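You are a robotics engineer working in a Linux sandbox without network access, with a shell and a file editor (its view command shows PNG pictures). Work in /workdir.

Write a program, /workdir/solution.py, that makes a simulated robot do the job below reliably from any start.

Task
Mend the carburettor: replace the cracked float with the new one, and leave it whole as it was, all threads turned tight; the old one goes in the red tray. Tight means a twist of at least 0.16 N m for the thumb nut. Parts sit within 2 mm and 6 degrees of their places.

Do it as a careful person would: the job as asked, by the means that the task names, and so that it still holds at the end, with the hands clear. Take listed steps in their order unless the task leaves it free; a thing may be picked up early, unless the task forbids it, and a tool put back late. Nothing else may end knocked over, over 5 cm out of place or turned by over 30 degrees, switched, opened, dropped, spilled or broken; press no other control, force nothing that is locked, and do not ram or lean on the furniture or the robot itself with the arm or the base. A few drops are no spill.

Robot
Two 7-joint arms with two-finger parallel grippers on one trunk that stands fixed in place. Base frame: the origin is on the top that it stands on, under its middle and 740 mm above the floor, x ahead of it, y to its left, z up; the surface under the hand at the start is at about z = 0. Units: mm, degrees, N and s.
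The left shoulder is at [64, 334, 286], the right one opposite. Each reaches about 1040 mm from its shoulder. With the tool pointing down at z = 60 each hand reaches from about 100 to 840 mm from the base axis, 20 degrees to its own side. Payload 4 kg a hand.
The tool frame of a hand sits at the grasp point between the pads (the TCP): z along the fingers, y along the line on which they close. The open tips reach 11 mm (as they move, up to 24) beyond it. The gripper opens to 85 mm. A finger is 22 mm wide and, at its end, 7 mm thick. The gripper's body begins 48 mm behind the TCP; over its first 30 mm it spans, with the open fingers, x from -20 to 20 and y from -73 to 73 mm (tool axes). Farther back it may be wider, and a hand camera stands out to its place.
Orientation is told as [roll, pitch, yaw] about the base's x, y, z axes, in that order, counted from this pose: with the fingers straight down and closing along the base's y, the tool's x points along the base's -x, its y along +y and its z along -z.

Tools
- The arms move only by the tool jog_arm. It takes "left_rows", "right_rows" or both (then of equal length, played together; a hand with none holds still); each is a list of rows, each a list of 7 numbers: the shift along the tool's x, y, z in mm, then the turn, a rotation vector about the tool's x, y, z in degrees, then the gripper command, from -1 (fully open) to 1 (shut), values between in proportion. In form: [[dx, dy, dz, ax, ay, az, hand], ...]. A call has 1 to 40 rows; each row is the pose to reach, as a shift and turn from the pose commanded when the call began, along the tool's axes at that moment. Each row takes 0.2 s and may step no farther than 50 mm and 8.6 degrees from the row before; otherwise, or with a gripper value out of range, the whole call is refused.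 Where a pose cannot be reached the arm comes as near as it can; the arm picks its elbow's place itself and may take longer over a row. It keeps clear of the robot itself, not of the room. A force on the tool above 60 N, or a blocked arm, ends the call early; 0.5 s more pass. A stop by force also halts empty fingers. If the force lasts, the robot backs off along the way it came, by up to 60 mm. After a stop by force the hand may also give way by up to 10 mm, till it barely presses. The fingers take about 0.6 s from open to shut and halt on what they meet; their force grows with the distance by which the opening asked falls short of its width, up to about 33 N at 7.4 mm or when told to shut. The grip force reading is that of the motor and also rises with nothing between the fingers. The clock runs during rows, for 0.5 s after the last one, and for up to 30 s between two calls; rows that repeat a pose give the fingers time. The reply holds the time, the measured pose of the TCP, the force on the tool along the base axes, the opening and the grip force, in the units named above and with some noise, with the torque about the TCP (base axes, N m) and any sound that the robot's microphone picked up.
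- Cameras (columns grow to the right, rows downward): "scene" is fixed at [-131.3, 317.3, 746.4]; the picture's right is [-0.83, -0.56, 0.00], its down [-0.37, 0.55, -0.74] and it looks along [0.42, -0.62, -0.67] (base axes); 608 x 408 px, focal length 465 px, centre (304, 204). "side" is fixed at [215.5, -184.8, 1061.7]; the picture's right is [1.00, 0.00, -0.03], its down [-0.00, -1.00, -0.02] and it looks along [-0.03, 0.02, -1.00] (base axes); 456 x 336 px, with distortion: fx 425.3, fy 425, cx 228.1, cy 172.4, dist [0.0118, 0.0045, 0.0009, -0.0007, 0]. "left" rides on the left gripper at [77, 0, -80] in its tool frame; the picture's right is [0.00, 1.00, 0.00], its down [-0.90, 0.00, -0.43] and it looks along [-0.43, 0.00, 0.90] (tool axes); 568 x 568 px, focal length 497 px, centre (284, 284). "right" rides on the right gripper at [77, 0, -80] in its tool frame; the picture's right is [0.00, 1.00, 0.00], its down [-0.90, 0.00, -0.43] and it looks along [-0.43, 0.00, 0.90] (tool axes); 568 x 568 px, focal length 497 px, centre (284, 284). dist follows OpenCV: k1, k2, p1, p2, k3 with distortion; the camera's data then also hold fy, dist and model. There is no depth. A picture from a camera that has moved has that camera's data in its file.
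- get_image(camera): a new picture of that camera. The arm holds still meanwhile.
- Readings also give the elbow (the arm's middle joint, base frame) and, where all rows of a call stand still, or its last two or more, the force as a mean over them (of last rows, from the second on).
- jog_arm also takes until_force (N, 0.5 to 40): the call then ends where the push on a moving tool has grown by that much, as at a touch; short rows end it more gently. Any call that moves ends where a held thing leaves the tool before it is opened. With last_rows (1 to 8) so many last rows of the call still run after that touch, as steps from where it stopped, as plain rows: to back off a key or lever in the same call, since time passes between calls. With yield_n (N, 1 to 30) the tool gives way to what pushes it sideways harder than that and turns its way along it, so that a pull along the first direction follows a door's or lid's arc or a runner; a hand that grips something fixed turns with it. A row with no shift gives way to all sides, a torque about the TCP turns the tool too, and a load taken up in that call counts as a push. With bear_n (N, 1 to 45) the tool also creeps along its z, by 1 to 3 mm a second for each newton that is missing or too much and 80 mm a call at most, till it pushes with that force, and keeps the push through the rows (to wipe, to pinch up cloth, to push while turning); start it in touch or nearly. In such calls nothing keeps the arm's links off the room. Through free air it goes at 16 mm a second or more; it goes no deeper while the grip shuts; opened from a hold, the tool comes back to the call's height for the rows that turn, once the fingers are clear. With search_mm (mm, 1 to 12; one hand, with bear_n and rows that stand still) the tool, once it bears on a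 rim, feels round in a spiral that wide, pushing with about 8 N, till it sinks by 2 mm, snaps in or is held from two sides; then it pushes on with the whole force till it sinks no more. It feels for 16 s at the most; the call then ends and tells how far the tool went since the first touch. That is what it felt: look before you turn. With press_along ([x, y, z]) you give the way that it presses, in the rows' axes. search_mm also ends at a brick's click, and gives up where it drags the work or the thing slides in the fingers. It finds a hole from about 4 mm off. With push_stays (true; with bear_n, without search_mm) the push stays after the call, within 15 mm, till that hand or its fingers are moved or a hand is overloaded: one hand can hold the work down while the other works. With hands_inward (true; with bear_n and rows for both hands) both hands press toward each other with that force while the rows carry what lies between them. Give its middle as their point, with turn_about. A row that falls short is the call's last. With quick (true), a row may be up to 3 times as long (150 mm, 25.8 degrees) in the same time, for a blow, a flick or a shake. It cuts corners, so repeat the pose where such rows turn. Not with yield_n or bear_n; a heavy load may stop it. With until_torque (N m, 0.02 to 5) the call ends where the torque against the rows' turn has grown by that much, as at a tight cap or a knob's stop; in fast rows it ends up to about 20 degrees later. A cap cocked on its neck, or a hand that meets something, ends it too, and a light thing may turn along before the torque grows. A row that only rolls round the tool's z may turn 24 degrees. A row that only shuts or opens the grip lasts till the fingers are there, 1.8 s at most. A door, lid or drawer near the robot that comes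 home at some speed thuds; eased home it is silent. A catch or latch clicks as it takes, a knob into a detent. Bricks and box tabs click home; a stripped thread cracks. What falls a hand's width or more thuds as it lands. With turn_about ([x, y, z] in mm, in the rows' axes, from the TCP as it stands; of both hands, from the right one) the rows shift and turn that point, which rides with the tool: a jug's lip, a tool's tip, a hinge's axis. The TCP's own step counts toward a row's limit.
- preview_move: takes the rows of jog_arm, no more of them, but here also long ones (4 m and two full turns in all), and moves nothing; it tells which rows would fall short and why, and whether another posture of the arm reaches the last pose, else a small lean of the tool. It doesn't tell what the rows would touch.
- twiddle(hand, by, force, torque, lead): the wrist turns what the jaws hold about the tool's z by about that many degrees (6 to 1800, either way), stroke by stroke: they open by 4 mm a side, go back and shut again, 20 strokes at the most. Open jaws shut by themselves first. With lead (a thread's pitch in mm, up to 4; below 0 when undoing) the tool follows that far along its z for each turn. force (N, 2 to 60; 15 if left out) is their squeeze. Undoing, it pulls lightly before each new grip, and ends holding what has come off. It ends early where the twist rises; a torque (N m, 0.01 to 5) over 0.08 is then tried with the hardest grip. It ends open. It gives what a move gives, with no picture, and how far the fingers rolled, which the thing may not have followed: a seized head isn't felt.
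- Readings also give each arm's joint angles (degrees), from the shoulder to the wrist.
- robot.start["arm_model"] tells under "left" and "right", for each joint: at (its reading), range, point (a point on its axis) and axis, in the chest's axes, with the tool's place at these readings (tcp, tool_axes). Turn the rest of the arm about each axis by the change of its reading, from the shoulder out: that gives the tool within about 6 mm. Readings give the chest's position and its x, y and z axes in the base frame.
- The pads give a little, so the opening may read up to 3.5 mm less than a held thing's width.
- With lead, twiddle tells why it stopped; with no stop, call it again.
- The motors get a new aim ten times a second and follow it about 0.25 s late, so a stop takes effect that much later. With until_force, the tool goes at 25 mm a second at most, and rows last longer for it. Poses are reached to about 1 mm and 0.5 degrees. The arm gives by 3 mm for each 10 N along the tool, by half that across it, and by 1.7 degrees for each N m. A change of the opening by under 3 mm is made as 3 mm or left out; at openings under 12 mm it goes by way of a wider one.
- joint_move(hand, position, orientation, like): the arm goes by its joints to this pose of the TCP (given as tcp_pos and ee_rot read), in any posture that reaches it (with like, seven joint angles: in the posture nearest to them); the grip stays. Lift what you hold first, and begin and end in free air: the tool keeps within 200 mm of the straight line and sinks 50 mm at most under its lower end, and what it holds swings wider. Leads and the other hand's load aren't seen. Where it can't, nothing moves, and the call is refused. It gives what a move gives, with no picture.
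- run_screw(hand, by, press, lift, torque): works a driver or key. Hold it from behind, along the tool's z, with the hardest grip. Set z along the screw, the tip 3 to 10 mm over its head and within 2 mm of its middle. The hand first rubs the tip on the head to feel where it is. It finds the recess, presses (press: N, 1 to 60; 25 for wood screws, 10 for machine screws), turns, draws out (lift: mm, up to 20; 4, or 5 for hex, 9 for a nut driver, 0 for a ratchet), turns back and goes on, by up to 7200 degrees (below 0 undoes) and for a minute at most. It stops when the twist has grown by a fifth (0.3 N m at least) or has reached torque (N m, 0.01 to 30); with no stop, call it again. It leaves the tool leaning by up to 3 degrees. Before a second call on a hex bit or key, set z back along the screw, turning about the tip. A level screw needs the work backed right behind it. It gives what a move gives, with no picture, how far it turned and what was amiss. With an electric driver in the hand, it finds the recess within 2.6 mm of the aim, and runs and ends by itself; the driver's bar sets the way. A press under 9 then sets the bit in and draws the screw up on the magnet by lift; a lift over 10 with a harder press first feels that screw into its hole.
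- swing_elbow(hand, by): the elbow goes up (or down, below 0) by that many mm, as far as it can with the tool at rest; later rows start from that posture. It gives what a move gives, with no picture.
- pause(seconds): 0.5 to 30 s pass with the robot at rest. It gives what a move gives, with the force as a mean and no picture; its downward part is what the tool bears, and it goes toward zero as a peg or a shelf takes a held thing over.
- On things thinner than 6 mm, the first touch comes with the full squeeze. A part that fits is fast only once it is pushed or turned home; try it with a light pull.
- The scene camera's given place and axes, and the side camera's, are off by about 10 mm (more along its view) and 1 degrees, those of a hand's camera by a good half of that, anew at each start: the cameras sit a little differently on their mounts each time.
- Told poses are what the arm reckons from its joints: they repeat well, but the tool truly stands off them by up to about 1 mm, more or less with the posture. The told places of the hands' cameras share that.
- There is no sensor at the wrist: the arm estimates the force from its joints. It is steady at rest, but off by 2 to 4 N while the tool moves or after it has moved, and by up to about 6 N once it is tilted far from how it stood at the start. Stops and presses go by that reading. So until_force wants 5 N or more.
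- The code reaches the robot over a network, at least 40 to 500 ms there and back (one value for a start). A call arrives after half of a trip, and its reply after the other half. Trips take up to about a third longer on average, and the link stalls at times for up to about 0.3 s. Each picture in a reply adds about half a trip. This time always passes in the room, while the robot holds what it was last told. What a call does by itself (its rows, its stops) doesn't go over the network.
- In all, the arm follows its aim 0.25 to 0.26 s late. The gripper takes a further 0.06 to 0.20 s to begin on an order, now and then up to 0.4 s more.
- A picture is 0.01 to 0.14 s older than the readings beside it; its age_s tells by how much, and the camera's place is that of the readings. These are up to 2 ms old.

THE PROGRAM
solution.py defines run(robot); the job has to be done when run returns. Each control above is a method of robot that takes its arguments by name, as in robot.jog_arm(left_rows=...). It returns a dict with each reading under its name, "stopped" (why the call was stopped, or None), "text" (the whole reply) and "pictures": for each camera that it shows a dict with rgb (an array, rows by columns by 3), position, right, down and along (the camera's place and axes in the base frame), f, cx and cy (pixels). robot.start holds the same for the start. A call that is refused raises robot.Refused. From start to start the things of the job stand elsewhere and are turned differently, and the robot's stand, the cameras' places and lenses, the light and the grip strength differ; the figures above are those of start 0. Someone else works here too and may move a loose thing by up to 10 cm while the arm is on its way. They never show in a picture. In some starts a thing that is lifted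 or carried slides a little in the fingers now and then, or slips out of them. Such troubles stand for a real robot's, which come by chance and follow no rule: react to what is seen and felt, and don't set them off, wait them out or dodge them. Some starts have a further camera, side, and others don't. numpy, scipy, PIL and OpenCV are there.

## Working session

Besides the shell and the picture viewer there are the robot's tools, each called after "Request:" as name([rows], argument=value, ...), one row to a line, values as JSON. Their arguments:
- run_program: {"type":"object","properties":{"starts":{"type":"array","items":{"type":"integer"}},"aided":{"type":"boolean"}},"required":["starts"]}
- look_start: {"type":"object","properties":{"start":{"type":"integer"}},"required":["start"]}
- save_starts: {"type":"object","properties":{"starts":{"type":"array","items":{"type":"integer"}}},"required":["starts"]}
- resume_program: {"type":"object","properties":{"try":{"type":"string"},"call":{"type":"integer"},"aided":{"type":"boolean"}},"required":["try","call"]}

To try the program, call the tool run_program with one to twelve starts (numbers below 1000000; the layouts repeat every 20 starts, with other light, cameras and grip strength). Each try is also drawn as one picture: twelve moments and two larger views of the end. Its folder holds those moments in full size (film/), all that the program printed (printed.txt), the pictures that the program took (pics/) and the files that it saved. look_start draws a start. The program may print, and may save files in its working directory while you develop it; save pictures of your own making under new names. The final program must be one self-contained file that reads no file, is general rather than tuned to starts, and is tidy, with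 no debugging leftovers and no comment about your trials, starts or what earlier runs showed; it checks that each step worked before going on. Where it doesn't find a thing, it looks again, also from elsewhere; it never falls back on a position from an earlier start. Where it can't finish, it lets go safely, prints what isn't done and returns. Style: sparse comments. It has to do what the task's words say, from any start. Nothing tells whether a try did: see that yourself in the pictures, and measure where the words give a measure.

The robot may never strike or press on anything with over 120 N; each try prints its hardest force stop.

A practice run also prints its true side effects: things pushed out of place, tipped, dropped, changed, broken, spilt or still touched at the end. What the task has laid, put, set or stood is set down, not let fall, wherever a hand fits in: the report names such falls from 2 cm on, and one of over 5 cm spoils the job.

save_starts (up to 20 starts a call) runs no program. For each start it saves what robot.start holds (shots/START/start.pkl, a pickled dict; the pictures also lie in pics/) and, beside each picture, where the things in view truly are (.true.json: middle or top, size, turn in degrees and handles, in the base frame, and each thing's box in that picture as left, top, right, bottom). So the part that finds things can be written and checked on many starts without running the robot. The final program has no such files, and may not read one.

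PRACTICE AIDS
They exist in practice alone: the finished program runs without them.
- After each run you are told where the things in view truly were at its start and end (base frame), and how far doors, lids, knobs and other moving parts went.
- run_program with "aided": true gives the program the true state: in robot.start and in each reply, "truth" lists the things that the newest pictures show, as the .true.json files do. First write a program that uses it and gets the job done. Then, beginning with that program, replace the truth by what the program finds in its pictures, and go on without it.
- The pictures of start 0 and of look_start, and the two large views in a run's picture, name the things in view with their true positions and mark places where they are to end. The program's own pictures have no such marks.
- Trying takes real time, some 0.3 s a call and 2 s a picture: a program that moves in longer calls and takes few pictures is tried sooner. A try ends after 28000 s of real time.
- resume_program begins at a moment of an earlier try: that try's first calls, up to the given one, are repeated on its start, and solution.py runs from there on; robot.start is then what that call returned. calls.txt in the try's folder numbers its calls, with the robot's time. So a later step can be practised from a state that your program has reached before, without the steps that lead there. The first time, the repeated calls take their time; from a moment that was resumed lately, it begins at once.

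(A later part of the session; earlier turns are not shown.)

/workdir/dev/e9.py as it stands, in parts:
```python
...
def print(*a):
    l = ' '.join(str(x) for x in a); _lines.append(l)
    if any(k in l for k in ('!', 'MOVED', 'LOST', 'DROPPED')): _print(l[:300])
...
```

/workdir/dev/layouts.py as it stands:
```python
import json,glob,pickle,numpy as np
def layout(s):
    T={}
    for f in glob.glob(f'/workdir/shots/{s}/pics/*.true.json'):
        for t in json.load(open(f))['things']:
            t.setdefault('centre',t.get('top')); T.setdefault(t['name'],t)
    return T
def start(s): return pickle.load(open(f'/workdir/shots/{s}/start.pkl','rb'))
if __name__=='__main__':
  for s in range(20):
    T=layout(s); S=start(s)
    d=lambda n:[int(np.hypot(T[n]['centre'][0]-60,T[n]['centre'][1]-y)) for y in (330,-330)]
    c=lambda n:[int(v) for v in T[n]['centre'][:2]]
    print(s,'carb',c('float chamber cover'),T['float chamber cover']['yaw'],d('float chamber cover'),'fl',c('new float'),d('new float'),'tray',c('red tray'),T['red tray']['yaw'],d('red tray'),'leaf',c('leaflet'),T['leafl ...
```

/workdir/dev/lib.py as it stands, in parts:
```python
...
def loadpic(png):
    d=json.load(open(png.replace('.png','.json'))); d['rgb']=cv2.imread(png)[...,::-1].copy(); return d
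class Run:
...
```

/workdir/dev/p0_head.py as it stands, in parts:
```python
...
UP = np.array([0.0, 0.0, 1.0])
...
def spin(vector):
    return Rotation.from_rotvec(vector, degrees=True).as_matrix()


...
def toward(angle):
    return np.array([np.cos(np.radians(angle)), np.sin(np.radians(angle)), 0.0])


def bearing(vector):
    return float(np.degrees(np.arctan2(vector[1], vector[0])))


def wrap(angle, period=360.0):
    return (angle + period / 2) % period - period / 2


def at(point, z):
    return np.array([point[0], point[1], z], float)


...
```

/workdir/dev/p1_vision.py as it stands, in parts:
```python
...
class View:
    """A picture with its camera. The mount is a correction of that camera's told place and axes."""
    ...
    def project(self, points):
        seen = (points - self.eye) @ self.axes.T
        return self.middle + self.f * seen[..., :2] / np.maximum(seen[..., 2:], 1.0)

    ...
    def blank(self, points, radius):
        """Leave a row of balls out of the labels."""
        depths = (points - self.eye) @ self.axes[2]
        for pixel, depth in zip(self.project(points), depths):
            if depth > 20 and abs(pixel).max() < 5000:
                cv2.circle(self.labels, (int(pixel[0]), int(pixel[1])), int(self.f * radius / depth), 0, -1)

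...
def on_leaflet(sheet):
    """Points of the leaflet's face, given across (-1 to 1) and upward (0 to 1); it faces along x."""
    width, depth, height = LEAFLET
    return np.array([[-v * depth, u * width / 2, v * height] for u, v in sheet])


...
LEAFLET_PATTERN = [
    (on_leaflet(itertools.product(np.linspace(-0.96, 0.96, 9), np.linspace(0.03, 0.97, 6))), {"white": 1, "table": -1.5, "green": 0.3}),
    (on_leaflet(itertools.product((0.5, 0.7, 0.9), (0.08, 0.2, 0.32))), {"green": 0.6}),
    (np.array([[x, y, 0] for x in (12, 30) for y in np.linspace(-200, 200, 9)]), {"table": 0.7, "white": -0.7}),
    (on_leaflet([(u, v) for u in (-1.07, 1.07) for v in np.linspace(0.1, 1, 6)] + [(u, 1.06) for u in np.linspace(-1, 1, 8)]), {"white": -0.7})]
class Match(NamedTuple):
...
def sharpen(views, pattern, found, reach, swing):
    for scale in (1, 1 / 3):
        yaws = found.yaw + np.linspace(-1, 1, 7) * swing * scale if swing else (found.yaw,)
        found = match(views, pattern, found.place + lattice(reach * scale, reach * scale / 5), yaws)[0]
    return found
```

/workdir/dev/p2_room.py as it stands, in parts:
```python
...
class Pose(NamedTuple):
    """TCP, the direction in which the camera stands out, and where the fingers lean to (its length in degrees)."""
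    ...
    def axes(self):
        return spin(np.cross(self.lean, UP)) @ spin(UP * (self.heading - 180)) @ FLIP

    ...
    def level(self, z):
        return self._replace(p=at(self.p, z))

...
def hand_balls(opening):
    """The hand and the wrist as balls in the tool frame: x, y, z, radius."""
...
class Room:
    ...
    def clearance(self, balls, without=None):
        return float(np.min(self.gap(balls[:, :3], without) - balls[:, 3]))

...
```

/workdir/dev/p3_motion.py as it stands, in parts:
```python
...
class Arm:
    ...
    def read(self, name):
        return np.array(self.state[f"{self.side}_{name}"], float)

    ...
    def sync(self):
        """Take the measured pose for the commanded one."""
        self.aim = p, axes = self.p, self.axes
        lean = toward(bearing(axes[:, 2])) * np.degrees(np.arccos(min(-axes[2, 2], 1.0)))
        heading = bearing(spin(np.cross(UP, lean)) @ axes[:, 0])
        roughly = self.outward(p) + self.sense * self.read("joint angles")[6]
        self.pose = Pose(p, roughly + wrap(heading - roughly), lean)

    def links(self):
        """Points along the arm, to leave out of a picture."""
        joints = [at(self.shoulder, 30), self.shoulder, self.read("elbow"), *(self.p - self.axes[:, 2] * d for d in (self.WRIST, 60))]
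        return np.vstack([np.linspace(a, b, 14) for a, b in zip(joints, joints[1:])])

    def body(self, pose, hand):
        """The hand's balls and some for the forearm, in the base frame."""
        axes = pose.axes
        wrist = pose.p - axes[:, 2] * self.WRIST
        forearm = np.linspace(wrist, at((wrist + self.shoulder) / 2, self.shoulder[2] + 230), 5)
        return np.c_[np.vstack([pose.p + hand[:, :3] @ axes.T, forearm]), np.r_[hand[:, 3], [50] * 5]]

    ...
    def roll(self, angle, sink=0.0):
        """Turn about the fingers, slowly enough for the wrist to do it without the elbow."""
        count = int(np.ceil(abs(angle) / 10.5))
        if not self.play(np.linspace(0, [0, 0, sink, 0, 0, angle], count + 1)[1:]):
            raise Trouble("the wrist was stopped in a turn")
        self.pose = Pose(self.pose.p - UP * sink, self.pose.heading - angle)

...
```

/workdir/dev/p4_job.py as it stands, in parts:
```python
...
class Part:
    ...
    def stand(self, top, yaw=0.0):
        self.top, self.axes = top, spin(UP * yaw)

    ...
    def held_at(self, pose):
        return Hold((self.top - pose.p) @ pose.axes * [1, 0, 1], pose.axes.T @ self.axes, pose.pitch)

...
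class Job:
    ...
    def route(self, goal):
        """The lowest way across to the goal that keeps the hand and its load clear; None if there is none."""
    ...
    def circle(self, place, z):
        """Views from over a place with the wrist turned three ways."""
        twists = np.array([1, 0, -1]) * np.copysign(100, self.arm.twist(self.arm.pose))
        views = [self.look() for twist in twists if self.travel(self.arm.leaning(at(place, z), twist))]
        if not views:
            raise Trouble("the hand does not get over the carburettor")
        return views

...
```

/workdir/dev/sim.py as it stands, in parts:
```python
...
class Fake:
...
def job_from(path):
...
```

```bash
cd /workdir && cat > /tmp/a.py <<'EOF'
exec(open('/workdir/dev/sim.py').read())
J=job_from('/workdir/runs/022_start41'); arm=J.arm; R=Run('/workdir/runs/022_start41'); L={e['n']:e for e in R.D['log']}
o=L[276]['out']; arm.state=o; arm.sync(); rows=np.array(L[277]['kw']['right_rows'])
for r in rows[8:19]: print((arm.p+arm.axes@r[:3]).round(),bearing((arm.axes@spin(r[3:6]))[:,0]).__round__())
print(L[277]['out']['right_tcp_pos'],L[277]['out']['right_ee_rot'],L[277]['out']['right_wrist_force'],J.room.fixtures)
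# leaflet accuracy
for p in sorted(glob.glob('/workdir/runs/02[012]_*')):
    c=Run(p).cal
    if not c: continue
    T=layout(int(p.split('start')[-1])%20)['leaflet']; f=T['yaw']-90; foot=at(T['centre'],0)+toward(f)*96.5; e=c['leaflet'][0]-foot
    print(p[14:],f"fwd {e@toward(f):.0f} across {e@toward(f+90):.0f} yaw {wrap(c['leaflet'][1]-f):.0f} s{c['leaflet'][2]:.2f}",end=' | ')
EOF
python /tmp/a.py; f(){ grep -v "stops so far: [0-9]*$" $1 | sed 's/  */ /g' | cut -c1-170; }; echo; f runs/022_start44/notes.txt | grep -B12 "^ 408" | head -14
```

```text
[288. -56. 135.] -25
[310. -77. 135.] -30
[332. -98. 135.] -34
[ 354. -119.  135.] -39
[ 376. -140.  135.] -44
[ 388. -165.  135.] -48
[ 400. -190.  135.] -53
[ 406. -209.  135.] -55
[ 411. -227.  135.] -58
[ 418. -258.  135.] -62
[ 422. -283.  135.] -65
[328.7, -89.9, 137.4] [0.3, -9.1, 127.4] [-3.0, -0.7, 0.7] [(0, 0, 65, 250), (0, 0, 25, 1200), (np.float64(60.1), np.float64(329.9), 55, 330), (np.float64(60.1), np.float64(-330.1), 55, 330), (np.float64(319.53845791920634), np.float64(-112.22808569705164), 5, 131), (np.float64(319.13067907416354), np.float64(-188.22699171821444), 5, 131), (np.float64(319.33456849668494), np.float64(-150.22753870763304), 72, 8), (np.float64(319.33456849668494), np.float64(-150.22753870763304), 55, 86), (np.float64(319.33456849668494), np.float64(-150.22753870763304), 8, 114)]
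020_start10 fwd 1 across -2 yaw -1 s0.96 | 020_start15 fwd -2 across 13 yaw 2 s0.80 | 020_start16 fwd 22 across 48 yaw 12 s0.48 | 020_start17 fwd -0 across 57 yaw 2 s0.76 | 020_start18 fwd -3 across 63 yaw 3 s0.66 | 020_start19 fwd -4 across 0 yaw 1 s0.86 | 020_start5 fwd -1 across -0 yaw -2 s0.92 | 020_start8 fwd 21 across -20 yaw 8 s0.63 | 021_start11 fwd -10 across 56 yaw 3 s0.91 | 021_start12 fwd 2 across -21 yaw -1 s1.07 | 021_start13 fwd -4 across -8 yaw -1 s0.98 | 021_start14 fwd 5 across 1 yaw -1 s0.86 | 021_start15 fwd -1 across 16 yaw 3 s0.81 | 021_start16 fwd 9 across -10 yaw 1 s0.51 | 021_start2 fwd -5 across -0 yaw -1 s0.79 | 021_start6 fwd 2 across 4 yaw 0 s1.02 | 021_start7 fwd 0 across 62 yaw 1 s0.63 | 021_start9 fwd -4 across -13 yaw 0 s1.09 | 022_start40 fwd -8 across 2 yaw -1 s1.00 | 022_start41 fwd 2 across 9 yaw -1 s0.97 | 022_start43 fwd -2 across -26 yaw 1 s0.83 | 022_start44 fwd -1 across 46 yaw -1 s0.93 | 022_start49 fwd -3 across -9 yaw 1 s0.95 | 022_start51 fwd 4 across 2 yaw 0 s0.98 | 022_start57 fwd -8 across 11 yaw 0 s0.96 | 022_start6 fwd 0 across 6 yaw 0 s1.01 | 
 391 710.4 . settle -> None at [578.5 112.7 26.5] err [0.3 0.4 0. ] tw -0 w 32.9 F [ 0.3 0. -0.4] g 0.0 J [ 37 68 -10 43 9 69 -4]
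 392 711.7 . shut kind -> True at [578. 111.9 26.4] err [-0.2 -0.4 -0.1] tw -0 w 22.8 F [ 0.3 0.8 -0.1] g 40.0 J [ 37 68 -10 44 9 69 -4]
 392 711.7 < take first nut -> True 
 392 711.7 > fit first nut
 393 717.6 . travel P[586.9 19.9 176. ] h139 l0 p0 -> True at [586.5 19.8 175.7] err [-0.4 -0.1 -0.3] tw 105 w 22.8 F [ 0.4 -1.2 -1.6] g 39.8 J [ 23 53 -28 51 22 79 94]
 395 718.5 . in_hand first nut -> F[585.4 20. 163.1] t0 s0.97 free [ 1.6 -0.6 -0.4] pitch -0.5 s0.99 flat [ 1.3 -0.6 0. ] s0.97 off [-0.4 0. 12.5] true [586.0, 20.0, 156.
 397 721.5 . feel 159.0 8 -> True at [587.1 19.3 158.6] err [-0.8 -0.4 -0.4] tw 105 w 22.8 F [-0.7 0.3 0.7] g 39.1 J [ 23 54 -28 53 22 77 93]
 398 722.6 . settle -> None at [588.1 19.9 158.9] err [ 0.2 0.2 -0.1] tw 105 w 22.8 F [-0.5 -0.1 0.1] g 39.6 J [ 23 54 -28 53 22 77 94]
 400 726.0 . feel 144.5 10 -> False at [588. 20. 152.6] err [0.1 0.3 0. ] tw 105 w 22.8 F [0.1 0.4 1.5] g 39.7 J [ 23 54 -28 53 22 76 93]
 403 732.7 . feel 157.3 7 -> True at [586.7 21.1 151.6] err [-1.2 1.4 -5.7] tw -105 w 22.8 F [-2.3 1.6 -5.8] g 40.5 J [ 40 52 17 55 -15 75 -97]
 403 732.7 . start_thread -> False 
 404 733.6 . feel 159.0 18 -> True at [586.7 21.1 151.7] err [-1.2 1.4 -7.3] tw -105 w 22.8 F [-1.5 2.1 -8.5] g 39.7 J [ 40 52 17 55 -15 75 -97]
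 408 742.0 . in_hand first nut -> F[586.8 20.4 140.5] t0 s0.98 free [ 1.9 -0.4 -0.3] pitch -0.2 s0.97 flat [ 1.6 -0.4 0. ] s0.98 off [-0.4 0. 12.5] true [588.0, 20.0, 133
```

```bash
cd /workdir && cat > /tmp/a.py <<'EOF'
exec(open('/workdir/dev/sim.py').read())
J=job_from('/workdir/runs/022_start41'); arm=J.arm; R=Run('/workdir/runs/022_start41'); L={e['n']:e for e in R.D['log']}
o=L[276]['out']; arm.state=o; arm.sync(); arm.opening=0
for p in J.room.parts: p.top=None
J.old.stand(at(arm.p,18)); J.old.hold=J.old.held_at(arm.pose); J.held=J.old; J.old.top=None
goal=Pose(np.array([394,-462,85.]),-7)
hand=hand_balls(44); load = J.held.hold.offset + J.held.kind.shell[::3] @ J.held.hold.turn.T; hand = np.vstack([hand, np.c_[load, np.full(len(load), 4)]])
print(arm.pose,[J.room.clearance(arm.body(q.level(290),hand)) for q in (arm.pose,goal)])
for q in J.route(goal): print(q.p.round(),round(q.heading),round(J.room.clearance(arm.body(q,hand))),end='; ')
EOF
python /tmp/a.py; grep -n "chart" runs/022_start41/notes.txt | cut -c1-300
```

```text
Pose(p=array([221.1,   6.9,  25.9]), heading=np.float64(-10.499912733493119), lean=array([-0.12, -0.08,  0.  ])) [111.44652277354572, 135.89999999999998]
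[221.   7. 135.] -10 72; [221.   7. 135.] -10 72; [ 375. -141.  135.] -44 19; [ 399. -191.  135.] -53 19; [ 411. -228.  135.] -58 39; [ 418. -258.  135.] -62 65; [ 421. -284.  135.] -65 77; [ 423. -307.  135.] -67 77; [ 423. -327.  135.] -68 77; [ 422. -346.  135.] -68 77; [ 420. -362.  135.] -67 77; [ 418. -378.  135.] -64 77; [ 416. -392.  135.] -61 77; [ 413. -406.  135.] -56 77; [ 409. -418.  135.] -49 77; [ 406. -430.  135.] -41 77; [ 402. -441.  135.] -32 77; [ 398. -452.  135.] -20 77; [ 394. -462.  135.] -7 77; [ 394. -462.  135.] -7 77; 10:  23   52.7 . chart M[ 319.3 -150.2    0. ] y90 s12.00 [5] -> None mount [ 5.8  1.5 -2.1 -0.1  0.2 -0.3] carb [ 319.3 -150.2    0. ] shift [-22.  -28.9   0. ] leaflet M[ 557.7 -231.9    0. ] y195 s0.97 bare 1866 right tray M[ 394. -462.    0.] y98 s0.69 new [218.8   6.7  18. ]
```

```bash
cd /workdir && cat > dev/t_leaf2.py <<'EOF'
exec(open('/workdir/dev/sim.py').read())
def survey_views(path):
    R=Run(path); n=int(path.split('start')[-1]); L=R.D['log']; c=R.cal; F=Fake(n); F.start={**F.start,**R.D['start']}; F.start['pictures']=start(n%20)['pictures']
    def scene(pic,state):
        v=View(pic); v.eye=v.eye+c['shift']
        for side in ('left','right'):
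            a=Arm(F,side); a.state=state; v.blank(a.links(),50)
        return v
    first=scene(loadpic(f'{path}/pics/000_scene.png'),R.D['start']); hand=[]; scenes=[]; state=R.D['start']
    for e in L:
        if e['call']!='get_image': state=e['out']; continue
        if e['tag'].startswith('/bring'): break
        pic=loadpic(R.file[e['n']])
        if e['kw']['camera']=='scene': scenes.append(scene(pic,state))
        elif e['kw']['camera']==c['side']: hand.append(View(pic,c['mount']))
    return R,first,hand,scenes
def true_leaf(path):
    T=layout(int(path.split('start')[-1])%20)['leaflet']; f=T['yaw']-90; return Match(at(T['centre'],0)+toward(f)*96.5,f,1)
if __name__=='__main__' and len(sys.argv)>1:
    rows=[]
    for path in sys.argv[1:]:
        R,first,hand,scenes=survey_views(path); ims=[]
        for v in [first,scenes[0],*hand[:3]]:
            im=np.clip(v.rgb[...,::-1],0,255).astype(np.uint8).copy(); im[v.labels==2]=(im[v.labels==2]*.5+(127,60,0)); 
            for m,col in ((true_leaf(path),(0,255,0)),(Match(*R.cal['leaflet']),(0,0,255))):
                P=m.place+on_leaflet([(-1,0),(1,0),(1,1),(-1,1)])@spin(UP*m.yaw).T
                P=np.vstack([np.linspace(a,b,30) for a,b in zip(P,np.roll(P,1,0))]); P=P[(P-v.eye)@v.axes[2]>30]
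                for q in v.project(P): cv2.circle(im,tuple(np.clip(q,-999,2000).astype(int)),3,col,-1)
            ims.append(cv2.resize(im,(int(im.shape[1]*250/im.shape[0]),250)))
        row=np.hstack(ims); rows.append(cv2.resize(row,(1500,250)))
    cv2.imwrite('/tmp/x.png',np.vstack(rows))
EOF
python dev/t_leaf2.py runs/020_start16 runs/020_start18 runs/021_start11 runs/022_start44
```

```text
(no output)
```

View /tmp/x.png

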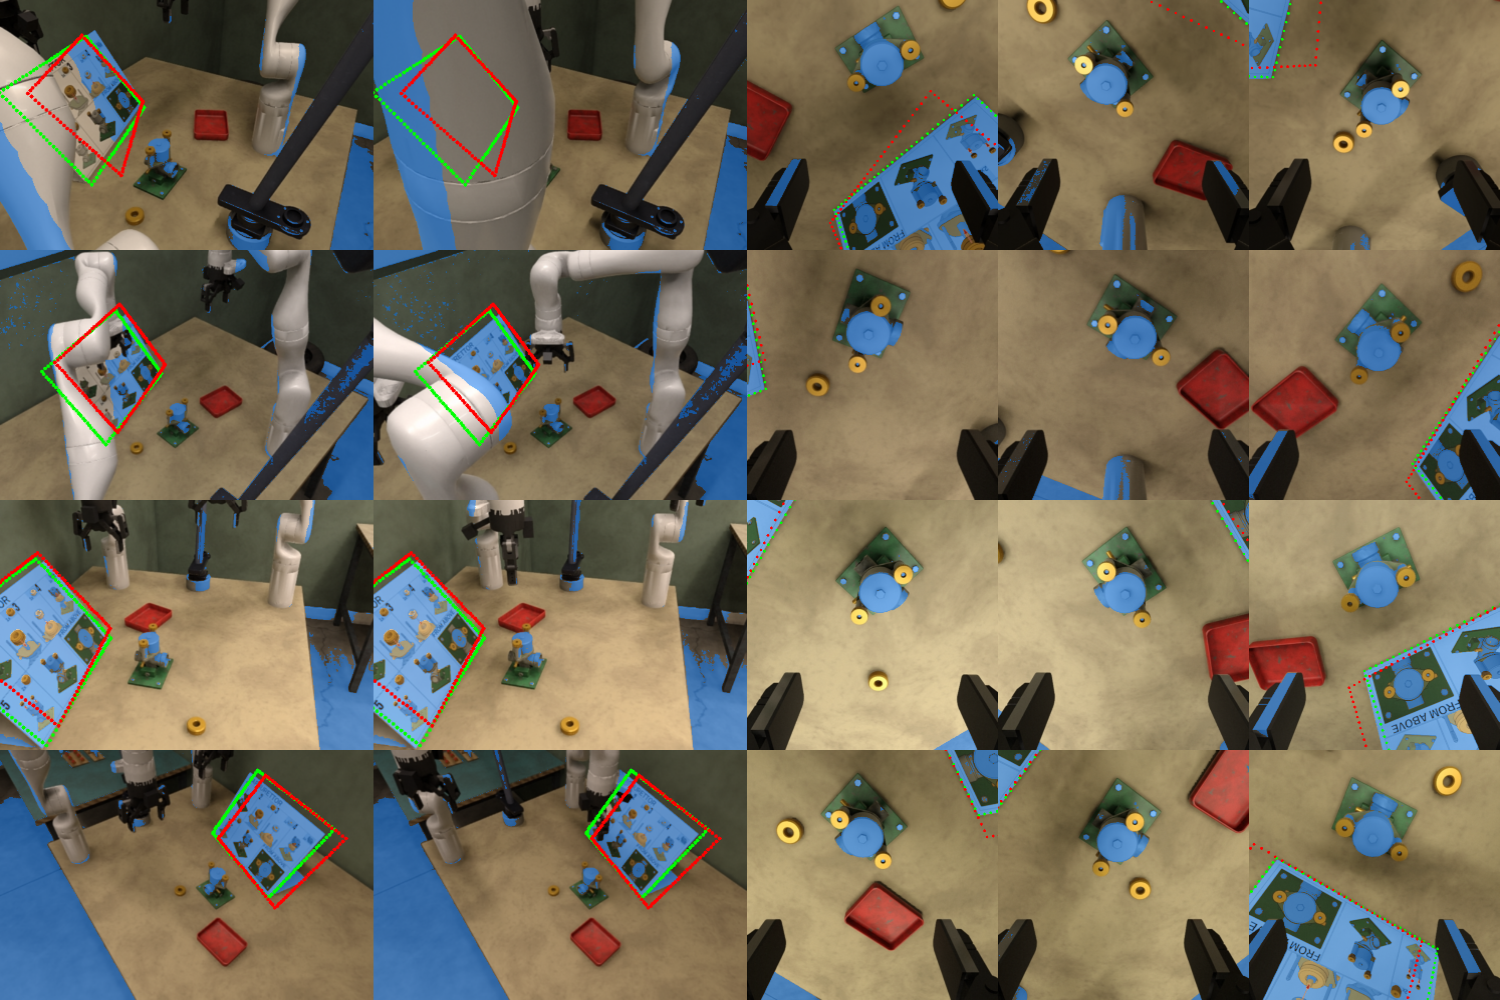

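```bash
cd /workdir && cat > /tmp/a.py <<'EOF'
exec(open('/workdir/dev/t_leaf2.py').read())
sheet=lambda us,vs: on_leaflet(itertools.product(us,vs))
EDGE=[(np.vstack([sheet((-.98,.98),np.linspace(.02,.98,14)),sheet(np.linspace(-.98,.98,22),(.015,))]),{"white":1,"table":-1}),
      (np.vstack([sheet((-1.035,1.035),np.linspace(.02,.98,14)),np.array([[7,y,0] for y in np.linspace(-205,205,22)])]),{"white":-1,"table":1}),
      LEAFLET_PATTERN[0]]
for p in sorted(glob.glob('/workdir/runs/02[012]_*')):
    if not Run(p).cal: continue
    R,first,hand,scenes=survey_views(p); T=true_leaf(p); m0=Match(*R.cal['leaflet']); out=p[14:].ljust(12)
    for m in (m0,sharpen(hand,LEAFLET_PATTERN,m0,70,12),sharpen(hand,EDGE,sharpen(hand,EDGE,m0,70,12),15,3)):
        e=m.place-T.place; out+=f"| {e@toward(T.yaw):4.0f} {e@toward(T.yaw+90):4.0f} {wrap(m.yaw-T.yaw):3.0f} s{m.score:.2f} "
    print(out)
EOF
python /tmp/a.py
```

```text
020_start10 |    1   -2  -1 s0.96 |    5   -5  -1 s0.44 |   -1    5  -1 s0.42 
020_start15 |   -2   13   2 s0.80 |   -2   13   2 s0.45 |    0   10  -1 s0.45 
020_start16 |   22   48  12 s0.48 |    1   -9  -3 s0.50 |    0    3  -1 s0.54 
020_start17 |   -0   57   2 s0.76 |   64   -5  18 s0.41 |    1    4   0 s0.31 
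020_start18 |   -3   63   3 s0.66 |    0   15   2 s0.39 |   -0    6   0 s0.36 
020_start19 |   -4    0   1 s0.86 |    1   47   1 s0.64 |    0    1   0 s0.75 
020_start5  |   -1   -0  -2 s0.92 |    2  -40   2 s0.43 |    1    4   0 s0.44 
020_start8  |   21  -20   8 s0.63 |   39   61  19 s0.41 |    2    2   1 s0.40 
021_start11 |  -10   56   3 s0.91 |    5   12   4 s0.48 |   -1    4  -1 s0.48 
021_start12 |    2  -21  -1 s1.07 |   -0    7   2 s0.62 |    2    2  -1 s0.70 
021_start13 |   -4   -8  -1 s0.98 |    6  -43   0 s0.41 |   -0   -5   0 s0.41 
021_start14 |    5    1  -1 s0.86 |    2    8   0 s0.35 |   -5    8  -0 s0.38 
021_start15 |   -1   16   3 s0.81 |   45  -19  15 s0.47 |    0    6   0 s0.44 
021_start16 |    9  -10   1 s0.51 |    4   -8  -0 s0.50 |    1    2  -0 s0.55 
021_start2  |   -5   -0  -1 s0.79 |    5  -41   0 s0.50 |    2    6   0 s0.53 
021_start6  |    2    4   0 s1.02 |    4   10   0 s0.36 |    2    2  -0 s0.39 
021_start7  |    0   62   1 s0.63 |    0   19   2 s0.54 |    2   64  -1 s0.45 
021_start9  |   -4  -13   0 s1.09 |    3  -43   1 s0.65 |   -4  -13  -1 s0.62 
022_start40 |   -8    2  -1 s1.00 |   -2  -44  -1 s0.75 |   -1  -50  -1 s0.67 
022_start41 |    2    9  -1 s0.97 |   59  -69  -4 s0.38 |    2    1  -0 s0.40 
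022_start43 |   -2  -26   1 s0.83 |    3  -35  -0 s0.69 |   -1    3   0 s0.74 
022_start44 |   -1   46  -1 s0.93 |    2   -0  -1 s0.60 |   -2   -4  -1 s0.61 
022_start49 |   -3   -9   1 s0.95 |    5  -88  -0 s0.58 |    0   -5   0 s0.55 
022_start51 |    4    2   0 s0.98 |    4    2   1 s0.44 |   -3   -0  -1 s0.41 
022_start57 |   -8   11   0 s0.96 |    6    5   0 s0.40 |    3    6   0 s0.40 
022_start6  |    0    6   0 s1.01 |   75   -9  11 s0.33 |    3    5  -1 s0.39 
```

```bash
cd /workdir && ls && ls dev runs && wc -l dev/p*.py && cat build.sh dev/ed.py
```

```text
build.sh
dev
dump.py
m.py
pics
runs
shots
solution.py
start0
dev:
base.py
base2.py
cam.py
data.py
dbg.py
e1.py
e2.py
e3.py
e4.py
e5.py
e6.py
e7.py
e8.py
e9.py
ed.py
inject.py
layouts.py
lib.py
old
p0_head.py
p1_vision.py
p2_room.py
p3_motion.py
p4_job.py
sim.py
spy.py
t_cal.py
t_coarse.py
t_col.py
t_dim.py
t_first.py
t_hand.py
t_leaf.py
t_leaf2.py
t_rims.py
x_ctx.pkl
x_drop.py
x_kin.py

runs:
002_start0
003_start0
004_start0
005_start0
006_start0
007_start0
008_start0
009_start0
010_start0
011_start0
012_start14
012_start3
012_start4
012_start6
013_start21
013_start22
013_start25
013_start27
013_start28
013_start29
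013_start30
013_start31
013_start33
013_start35
013_start38
013_start39
014_start0
014_start14
014_start4
015_start0
015_start1
015_start10
015_start11
015_start13
015_start2
015_start3
015_start4
015_start5
015_start6
015_start7
015_start9
016_start4
017_start4
018_start19
019_start3
020_start10
020_start12
020_start13
020_start15
020_start16
020_start17
020_start18
020_start19
020_start5
020_start7
020_start8
020_start9
021_start11
021_start12
021_start13
021_start14
021_start15
021_start16
021_start2
021_start6
021_start7
021_start9
022_start40
022_start41
022_start43
022_start44
022_start49
022_start51
022_start57
022_start6
   67 dev/p0_head.py
  296 dev/p1_vision.py
   92 dev/p2_room.py
  165 dev/p3_motion.py
  619 dev/p4_job.py
 1239 total
#!/bin/bash
cd /workdir/dev && cat p0_head.py p1_vision.py p2_room.py p3_motion.py p4_job.py "$@" > ../solution.py && cd .. && python -c "import solution" && wc -l solution.py
H,V,R,M,J=(f'/workdir/dev/{n}.py' for n in ('p0_head','p1_vision','p2_room','p3_motion','p4_job'))
def sub(f,a,b):
    s=open(f).read(); assert s.count(a)==1,(f,a,s.count(a)); open(f,'w').write(s.replace(a,b))
def between(f,a,b,new):
    s=open(f).read(); i=s.index(a); j=s.index(b,i); open(f,'w').write(s[:i]+new+s[j:])
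```

```bash
cd /workdir && cat dev/p0_head.py dev/p1_vision.py
```

```text
"""Replace the carburettor's cracked float, using one arm and its hand camera."""
import itertools
from contextlib import suppress
from dataclasses import dataclass, replace
from functools import cached_property, partial
from typing import NamedTuple

import cv2
import numpy as np
from scipy.optimize import least_squares
from scipy.spatial import ConvexHull
from scipy.spatial.distance import cdist
from scipy.spatial.transform import Rotation

UP = np.array([0.0, 0.0, 1.0])


class Trouble(Exception):
    """A step that cannot be finished."""


class Slipped(Exception):
    """The held part has left the fingers."""


def spin(vector):
    return Rotation.from_rotvec(vector, degrees=True).as_matrix()


def turn_of(matrix):
    return Rotation.from_matrix(matrix).as_rotvec(degrees=True)


def toward(angle):
    return np.array([np.cos(np.radians(angle)), np.sin(np.radians(angle)), 0.0])


def bearing(vector):
    return float(np.degrees(np.arctan2(vector[1], vector[0])))


def wrap(angle, period=360.0):
    return (angle + period / 2) % period - period / 2


def at(point, z):
    return np.array([point[0], point[1], z], float)


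def apart(a, b):
    return float(np.hypot(a[0] - b[0], a[1] - b[1]))


def hoop(radii, z, count=12, x=0.0):
    return np.array([toward(a) * r + [x, 0, z] for r in radii for a in np.arange(count) * 360 / count + 7 * r])


def border(half_x, half_y, z, count=7):
    line = np.linspace(-1, 1, count)
    return np.array([[u * half_x, v * half_y, z] for u in line for v in line if 1 in (abs(u), abs(v))])


def lattice(reach, step, *ways):
    """Shifts on a grid along the given ways, x and y if none are given."""
    ways = np.array(ways or np.eye(3)[:2])
    line = np.arange(-round(reach / step), round(reach / step) + 1) * step
    return np.array(list(itertools.product(line, repeat=len(ways)))) @ ways


# ---------------------------------------------------------------- the parts

STUD = 38.0
WHOLE, NEAR, FAR, FLANK = 0.0, 0.12, -0.12, 0.72  # how squarely a rim has to face the eye to show


@dataclass
class Kind:
    """A round part. Each rim is (radius, depth under the top, what shows of it, offset along the part's x)."""
    colour: str
    radius: float
    height: float
    seat: float  # height of its top when fitted
    lead: float  # how far over its seat it meets its post or stud
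    grip: float  # height of the TCP over its top
    opening: float
    face: tuple
    rims: tuple
    rims_below: tuple = ()
    lies: tuple = ((0, 0), (90, 0))  # tilts and rolls at which it can rest
    pitches: tuple = (-42, 52)  # how far the hand can pitch at it without touching the table

    def __post_init__(self):
        self.rims_below = self.rims_below or [(r, self.height - depth, shows, x) for r, depth, shows, x in self.rims]
        self.shell = np.vstack([hoop([r], -depth, 20, x) for r, depth, _, x in (*self.rims, *self.rims_below)])
        self.extent = max(r + abs(x) for r, _, _, x in self.rims)

    def below(self, axes):
        """How far the lowest point lies under the middle of the top face."""
        return self.height if axes[2, 2] > 0.999 else -np.min(self.shell @ axes[2])

    def outline(self, top, axes, eye):
        """Points on the rims that show from the eye, and the rims' directions there, in the part's frame."""
        eye = (eye - top) @ axes
        points, ways = [], []
        for radius, depth, shows, offset in self.rims if eye[2] > -self.height / 2 else self.rims_below:
            angles = np.linspace(0, 2 * np.pi, int(28 + 2 * radius), endpoint=False)
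            out = np.stack([np.cos(angles), np.sin(angles), 0 * angles], 1)
            rim = out * radius + [offset, 0, -depth]
            sight = (eye - rim) / np.linalg.norm(eye - rim, axis=1, keepdims=True)
            shown = np.sign(shows) * np.sum(out * sight, 1) >= abs(shows)
            points.append(rim[shown])
            ways.append(np.cross(UP, out)[shown])
        return np.vstack(points), np.vstack(ways)


def ears(*rims):
    return [(radius, depth, WHOLE, x) for radius, depth in rims for x in (STUD, -STUD)]


NUT = Kind("brass", 11.5, 14.0, 134.0, 9.5, 12.5, 32.0, (4.5, 10),
           ((10.7, 0, WHOLE, 0), (3.22, 0, WHOLE, 0), (11.2, 9.2, NEAR, 0), (6.7, 14, FLANK, 0)),
           ((6.7, 14, WHOLE, 0), (3.22, 14, WHOLE, 0), (10.7, 9.2, WHOLE, 0), (11.2, 0, NEAR, 0)),
           ((0, 0), (47, 0), (90, 0), (180, 0)))
COVER = Kind("white", 28.0, 36.0, 120.0, 45.5, 2.0, 85.0, (9, 24),
             ((25.75, 0, WHOLE, 0), (27.75, 1.9, NEAR, 0), (28, 36, FLANK, 0), *ears((7.55, 0), (3.5, 0.9))),
             ((27.8, 36, WHOLE, 0), (25, 36, WHOLE, 0), (27.75, 1.9, FLANK, 0), *ears((7.55, 36), (3.5, 35.1))),
             ((0, 0), (90, 57), (90, -57), (180, 0)), (-55, 68))
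RING = Kind("white", 13.5, 9.0, 114.0, 8.6, 15.5, 40.0, (7, 12),
            ((13.4, 0, WHOLE, 0), (4.85, 0.5, WHOLE, 0), (13.5, 8.1, NEAR, 0)))
NEW_FLOAT = Kind("brass", 22.0, 18.0, 102.0, 30.0, 8.0, 58.0, (11, 18),
                 ((19.5, 0, WHOLE, 0), (22, 2.5, NEAR, 0), (21.9, 15.5, NEAR, 0), (9.65, 0, WHOLE, 0), (8.05, 1.8, FAR, 0)))
OLD_FLOAT = replace(NEW_FLOAT, colour="brown")


# ---------------------------------------------------------------- pictures

COLOURS = ("none", "table", "white", "green", "brass", "red", "brown")
FLAT, RISE, FREE, YAW = np.eye(6)[:2], np.eye(6)[2:3], np.eye(6)[:3], np.eye(6)[5]


def sample(image, pixels, smooth=True):
    flat = np.clip(pixels, -1e4, 1e4).reshape(-1, 2).astype(np.float32)
    grid = np.zeros((-(-len(flat) // 1024) * 1024, 2), np.float32)
    grid[:len(flat)] = flat
    found = cv2.remap(image, grid.reshape(-1, 1024, 2), None, cv2.INTER_LINEAR if smooth else cv2.INTER_NEAREST)
    return found.reshape(len(grid), -1)[:len(flat)].reshape(pixels.shape[:-1] + image.shape[2:])


def tint(rgb):
    """Red over green, green over blue and brightness, as logarithms."""
    red, green, blue = np.moveaxis(np.log(rgb + 4), -1, 0)
    return np.stack([red - green, green - blue, (red + green + blue) / 3], -1)


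class Fit(NamedTuple):
    top: np.ndarray
    axes: np.ndarray
    support: float


class View:
    """A picture with its camera. The mount is a correction of that camera's told place and axes."""

    def __init__(self, picture, mount=np.zeros(6), table=None):
        self.rgb = cv2.GaussianBlur(np.asarray(picture["rgb"], np.float32), (0, 0), 0.8)
        self.f, self.middle = picture["f"], np.array([picture["cx"], picture["cy"]])
        self.told = np.array(picture["position"]), np.array([picture[k] for k in ("right", "down", "along")])
        self.remount(mount)
        self.table = self.table_tint() if table is None else table
        self.labels = self.label()

    def remount(self, mount):
        self.eye = self.told[0] + mount[:3] @ self.told[1]
        self.axes = spin(mount[3:]) @ self.told[1]

    def project(self, points):
        seen = (points - self.eye) @ self.axes.T
        return self.middle + self.f * seen[..., :2] / np.maximum(seen[..., 2:], 1.0)

    def inside(self, pixels, margin=0):
        return np.all((pixels >= margin) & (pixels <= np.array(self.rgb.shape[1::-1]) - 1 - margin), -1)

    def table_tint(self):
        """The commonest sandy tint where the table can be."""
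        pixels = self.project(np.array([450.0, 0, 0]) + lattice(400, 8))
        seen = tint(sample(self.rgb, pixels[self.inside(pixels)]))
        seen = seen[(abs(seen[:, 0] - 0.15) < 0.2) & (abs(seen[:, 1] - 0.38) < 0.22) & (seen[:, 2] > 3.7)]
        if len(seen) < 30:
            return np.array([0.12, 0.3, 4.8])
        usual = np.median(seen, 0)
        for _ in range(4):
            off = np.linalg.norm((seen - usual)[:, :2], axis=1)
            usual = np.median(seen[off <= max(0.08, off.min())], 0)
        return usual

    def label(self):
        warm, yellow, light = np.moveaxis(tint(self.rgb) - self.table, -1, 0)
        tests = {
            "red": (warm > 0.55) & (yellow < 0.2) & (light > -2.0),
            "brown": (warm > 0.2) & (yellow > 0.0) & (yellow < warm + 0.25) & (light < -0.6) & (light > -2.6),
            "brass": (warm > -0.2) & (warm < 0.6) & (light > -1.8) & ((yellow > 0.33) | (yellow > 0.14) & (light > 0.42)),
            "green": (warm < -0.3) & (yellow > -0.03),
            "white": (yellow < -0.105) & (abs(warm + 0.08) < 0.14) & (light > -0.75),
            "table": (abs(warm) < 0.09) & (yellow > -0.09) & (yellow < 0.2) & (light > -1.3)}
        return np.select(list(tests.values()), [COLOURS.index(name) for name in tests], 0).astype(np.uint8)

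    def blank(self, points, radius):
        """Leave a row of balls out of the labels."""
        depths = (points - self.eye) @ self.axes[2]
        for pixel, depth in zip(self.project(points), depths):
            if depth > 20 and abs(pixel).max() < 5000:
                cv2.circle(self.labels, (int(pixel[0]), int(pixel[1])), int(self.f * radius / depth), 0, -1)

    def colours(self, points):
        return sample(self.labels, self.project(points), smooth=False)

    def likeness(self, pattern, places, yaw):
        """How well the colours at each place match a pattern."""
        total = np.zeros(len(places))
        for points, worth in pattern:
            values = np.array([worth.get(name, 0.0) for name in COLOURS])
            total += values[self.colours(places[:, None] + points @ spin(UP * yaw).T)].mean(1)
        return total

    def traced(self, points, ways):
        """Pixels of edge points and the edges' normals there."""
        pixels = self.project(points)
        along = self.project(points + 0.1 * ways) - pixels
        along /= np.linalg.norm(along, axis=-1, keepdims=True) + 1e-9
        return pixels, np.stack([along[..., 1], -along[..., 0]], -1)

    @cached_property
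    def grain(self):
        """Edge directions as doubled angles, with strength levelled off at one."""
        tone = cv2.GaussianBlur(np.log(self.rgb + 25), (0, 0), 1.0)
        dx, dy = (cv2.Sobel(tone, -1, *order, scale=1 / 8) for order in ((1, 0), (0, 1)))
        power = np.sum(dx * dx + dy * dy, -1) + 0.035 ** 2
        return np.dstack([np.sum(dx * dx - dy * dy, -1) / power, np.sum(2 * dx * dy, -1) / power])

    def agreement(self, kind, top, axes, shifts):
        """How well the part's rims lie on edges at each of the shifts."""
        points, ways = kind.outline(top, axes, self.eye)
        points = top + points @ axes.T
        nx, ny = self.traced(points, ways @ axes.T)[1].T
        grain = sample(self.grain, self.project(points + shifts[:, None]))
        return (grain[..., 0] @ (nx * nx - ny * ny) + grain[..., 1] @ (2 * nx * ny)) / len(points)

    def locate(self, kind, top, axes, shifts, freedoms):
        """Search over the shifts, and over the cover's turn, then fit."""
        top = top + shifts[np.argmax(self.agreement(kind, top, axes, shifts))]
        if kind is COVER:
            turned = [axes @ spin(UP * angle) for angle in range(-18, 19)]
            axes = max(turned, key=lambda a: self.agreement(kind, top, a, np.zeros((1, 3))))
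            freedoms = [*freedoms, [0, 0, 0, *axes[:, 2]]]
        return self.refine(kind, top, axes, freedoms)

    def recognise(self, kind, foot):
        """The best fit among all the ways in which the part can lie at about this point."""
        shifts, fits = lattice(3 + kind.extent / 3, 0.5 + kind.extent / 45), []
        for tilt, roll in kind.lies:
            starts = []
            for yaw in range(0, 360, 8) if tilt % 180 else range(0, 180, 6) if kind is COVER else [0]:
                axes = spin(UP * yaw) @ spin([0, tilt, 0]) @ spin(UP * roll)
                top = foot + at(axes[:, 2] * kind.height / 2, kind.below(axes))
                worth = self.agreement(kind, top, axes, shifts)
                starts.append(Fit(top + shifts[np.argmax(worth)], axes, worth.max()))
            for top, axes, _ in sorted(starts, key=lambda fit: fit.support)[-3:]:
                flat, free = (self.refine(kind, top, axes, [*moves, YAW]) for moves in (FLAT, FREE))
                fits += [flat, free] if 2.5 < free.top[2] - top[2] < 12 else [flat]
        return max(fits, key=lambda fit: fit.support)

    def edges(self, pixels, normals, spread):
        """How far along each normal the likeliest edge lies, and its strength."""
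        steps = np.arange(-6, 6.1, 0.5)
        lines = pixels[:, None] + normals[:, None] * steps[:, None]
        aside = normals[:, None, ::-1] * [1, -1]
        profile = sum(sample(self.rgb, lines + k * aside) for k in (-1.5, 0, 1.5)) / 3
        profile /= profile.mean(1, keepdims=True) + 25
        slope = np.linalg.norm(profile[:, 2:] - profile[:, :-2], axis=-1)
        before, peak, after = slope[:, :-2], slope[:, 1:-1], slope[:, 2:]
        worth = np.minimum(peak, 0.15) * np.exp(-0.5 * (steps[2:-2] / spread) ** 2) * (peak > before) * (peak >= after)
        best = (np.arange(len(pixels)), np.argmax(worth, 1))
        bend = np.minimum(before[best] - 2 * peak[best] + after[best], -1e-6)
        offset = steps[2:-2][best[1]] + 0.25 * np.clip((before[best] - after[best]) / bend, -1, 1)
        return offset, peak[best] * (worth[best] > 0) * self.inside(pixels, 8)

    def refine(self, kind, top, axes, freedoms):
        """Fit the rims to edges. Each freedom is a shift and a turn, six numbers in the base frame."""
        freedoms = np.array(freedoms, float)
        for spread in (2.5, 2.0, 1.5, 1.2, 1.2):
            points, ways = kind.outline(top, axes, self.eye)
            arms = points @ axes.T
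            pixels, normals = self.traced(top + arms, ways @ axes.T)
            offset, strength = self.edges(pixels, normals, spread)
            moves = freedoms[:, None, :3] + np.cross(np.radians(freedoms[:, None, 3:]), arms)
            effect = np.sum((self.project(top + arms + 0.1 * moves) - pixels) * normals, -1).T * 10
            change = np.zeros(len(freedoms))
            for _ in range(6):
                weight = np.minimum(strength / 0.06, 1) / (1 + ((offset - effect @ change) / (0.45 * spread)) ** 2) ** 2
                change = np.linalg.solve(effect.T * weight @ effect + 0.05 * np.eye(len(change)), effect.T * weight @ offset)
            top, axes = top + change @ freedoms[:, :3], spin(change @ freedoms[:, 3:]) @ axes
        borne_out = np.sum((abs(offset - effect @ change) < 1.0) & (strength > 0.02))
        return Fit(top, axes, borne_out / max(np.sum(self.inside(pixels, 8)), 0.75 * len(pixels)))


# ---------------------------------------------------------------- colour patterns

LEAFLET = (420.0, 193.0, 265.0)
TRAY, TRAY_FLOOR = (140.0, 110.0, 28.0), 4.0


def on_leaflet(sheet):
    """Points of the leaflet's face, given across (-1 to 1) and upward (0 to 1); it faces along x."""
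    width, depth, height = LEAFLET
    return np.array([[-v * depth, u * width / 2, v * height] for u, v in sheet])


def part_pattern(kind):
    ends = [hoop([5.5], kind.height, 6, x) for x in (STUD, -STUD)] if kind is COVER else []
    face = {kind.colour: 1, "table": -1}
    return [(hoop(kind.face, kind.height), face), *((end, {kind.colour: 0.15}) for end in ends),
            (hoop([kind.radius + 4 + kind.height / 2], kind.height / 2, 20), {"table": 1, kind.colour: -1})]


CARB_PATTERN = [
    (border(48, 38, 6), {"green": 1.2, "table": -1}),
    (border(72, 62, 0), {"table": 1, "green": -1, "white": -0.4}),
    (hoop([8, 18], 120, 6), {"white": 0.5, "table": -0.5, "green": -0.5}),
    (np.vstack([hoop([7], 131, 6, x) for x in (STUD, -STUD)]), {"brass": 1})]
TRAY_PATTERN = [
    (np.vstack([border(64, 49, 27), border(30, 25, 15, 3)]), {"red": 1, "table": -1}),
    (border(82, 67, 22), {"table": 0.7, "red": -1})]
LEAFLET_PATTERN = [
    (on_leaflet(itertools.product(np.linspace(-0.96, 0.96, 9), np.linspace(0.03, 0.97, 6))), {"white": 1, "table": -1.5, "green": 0.3}),
    (on_leaflet(itertools.product((0.5, 0.7, 0.9), (0.08, 0.2, 0.32))), {"green": 0.6}),
    (np.array([[x, y, 0] for x in (12, 30) for y in np.linspace(-200, 200, 9)]), {"table": 0.7, "white": -0.7}),
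    (on_leaflet([(u, v) for u in (-1.07, 1.07) for v in np.linspace(0.1, 1, 6)] + [(u, 1.06) for u in np.linspace(-1, 1, 8)]), {"white": -0.7})]


class Match(NamedTuple):
    place: np.ndarray
    yaw: float
    score: float


def match(views, pattern, places, yaws=(0.0,), count=1):
    """The best distinct places for a pattern, scored by the mean over the views."""
    scores = np.array([np.mean([v.likeness(pattern, places, yaw) for v in views], 0) for yaw in yaws])
    found = []
    for _ in range(count):
        turn, index = np.unravel_index(np.argmax(scores), scores.shape)
        near = np.linalg.norm(places - places[index], axis=1) < 30
        best = scores[turn, index]
        found.append(Match(places[near & (scores[turn] >= best - 0.03 * abs(best))].mean(0), float(yaws[turn]), float(best)))
        scores[:, near] = -9
    return found


def sharpen(views, pattern, found, reach, swing):
    for scale in (1, 1 / 3):
        yaws = found.yaw + np.linspace(-1, 1, 7) * swing * scale if swing else (found.yaw,)
        found = match(views, pattern, found.place + lattice(reach * scale, reach * scale / 5), yaws)[0]
    return found
```

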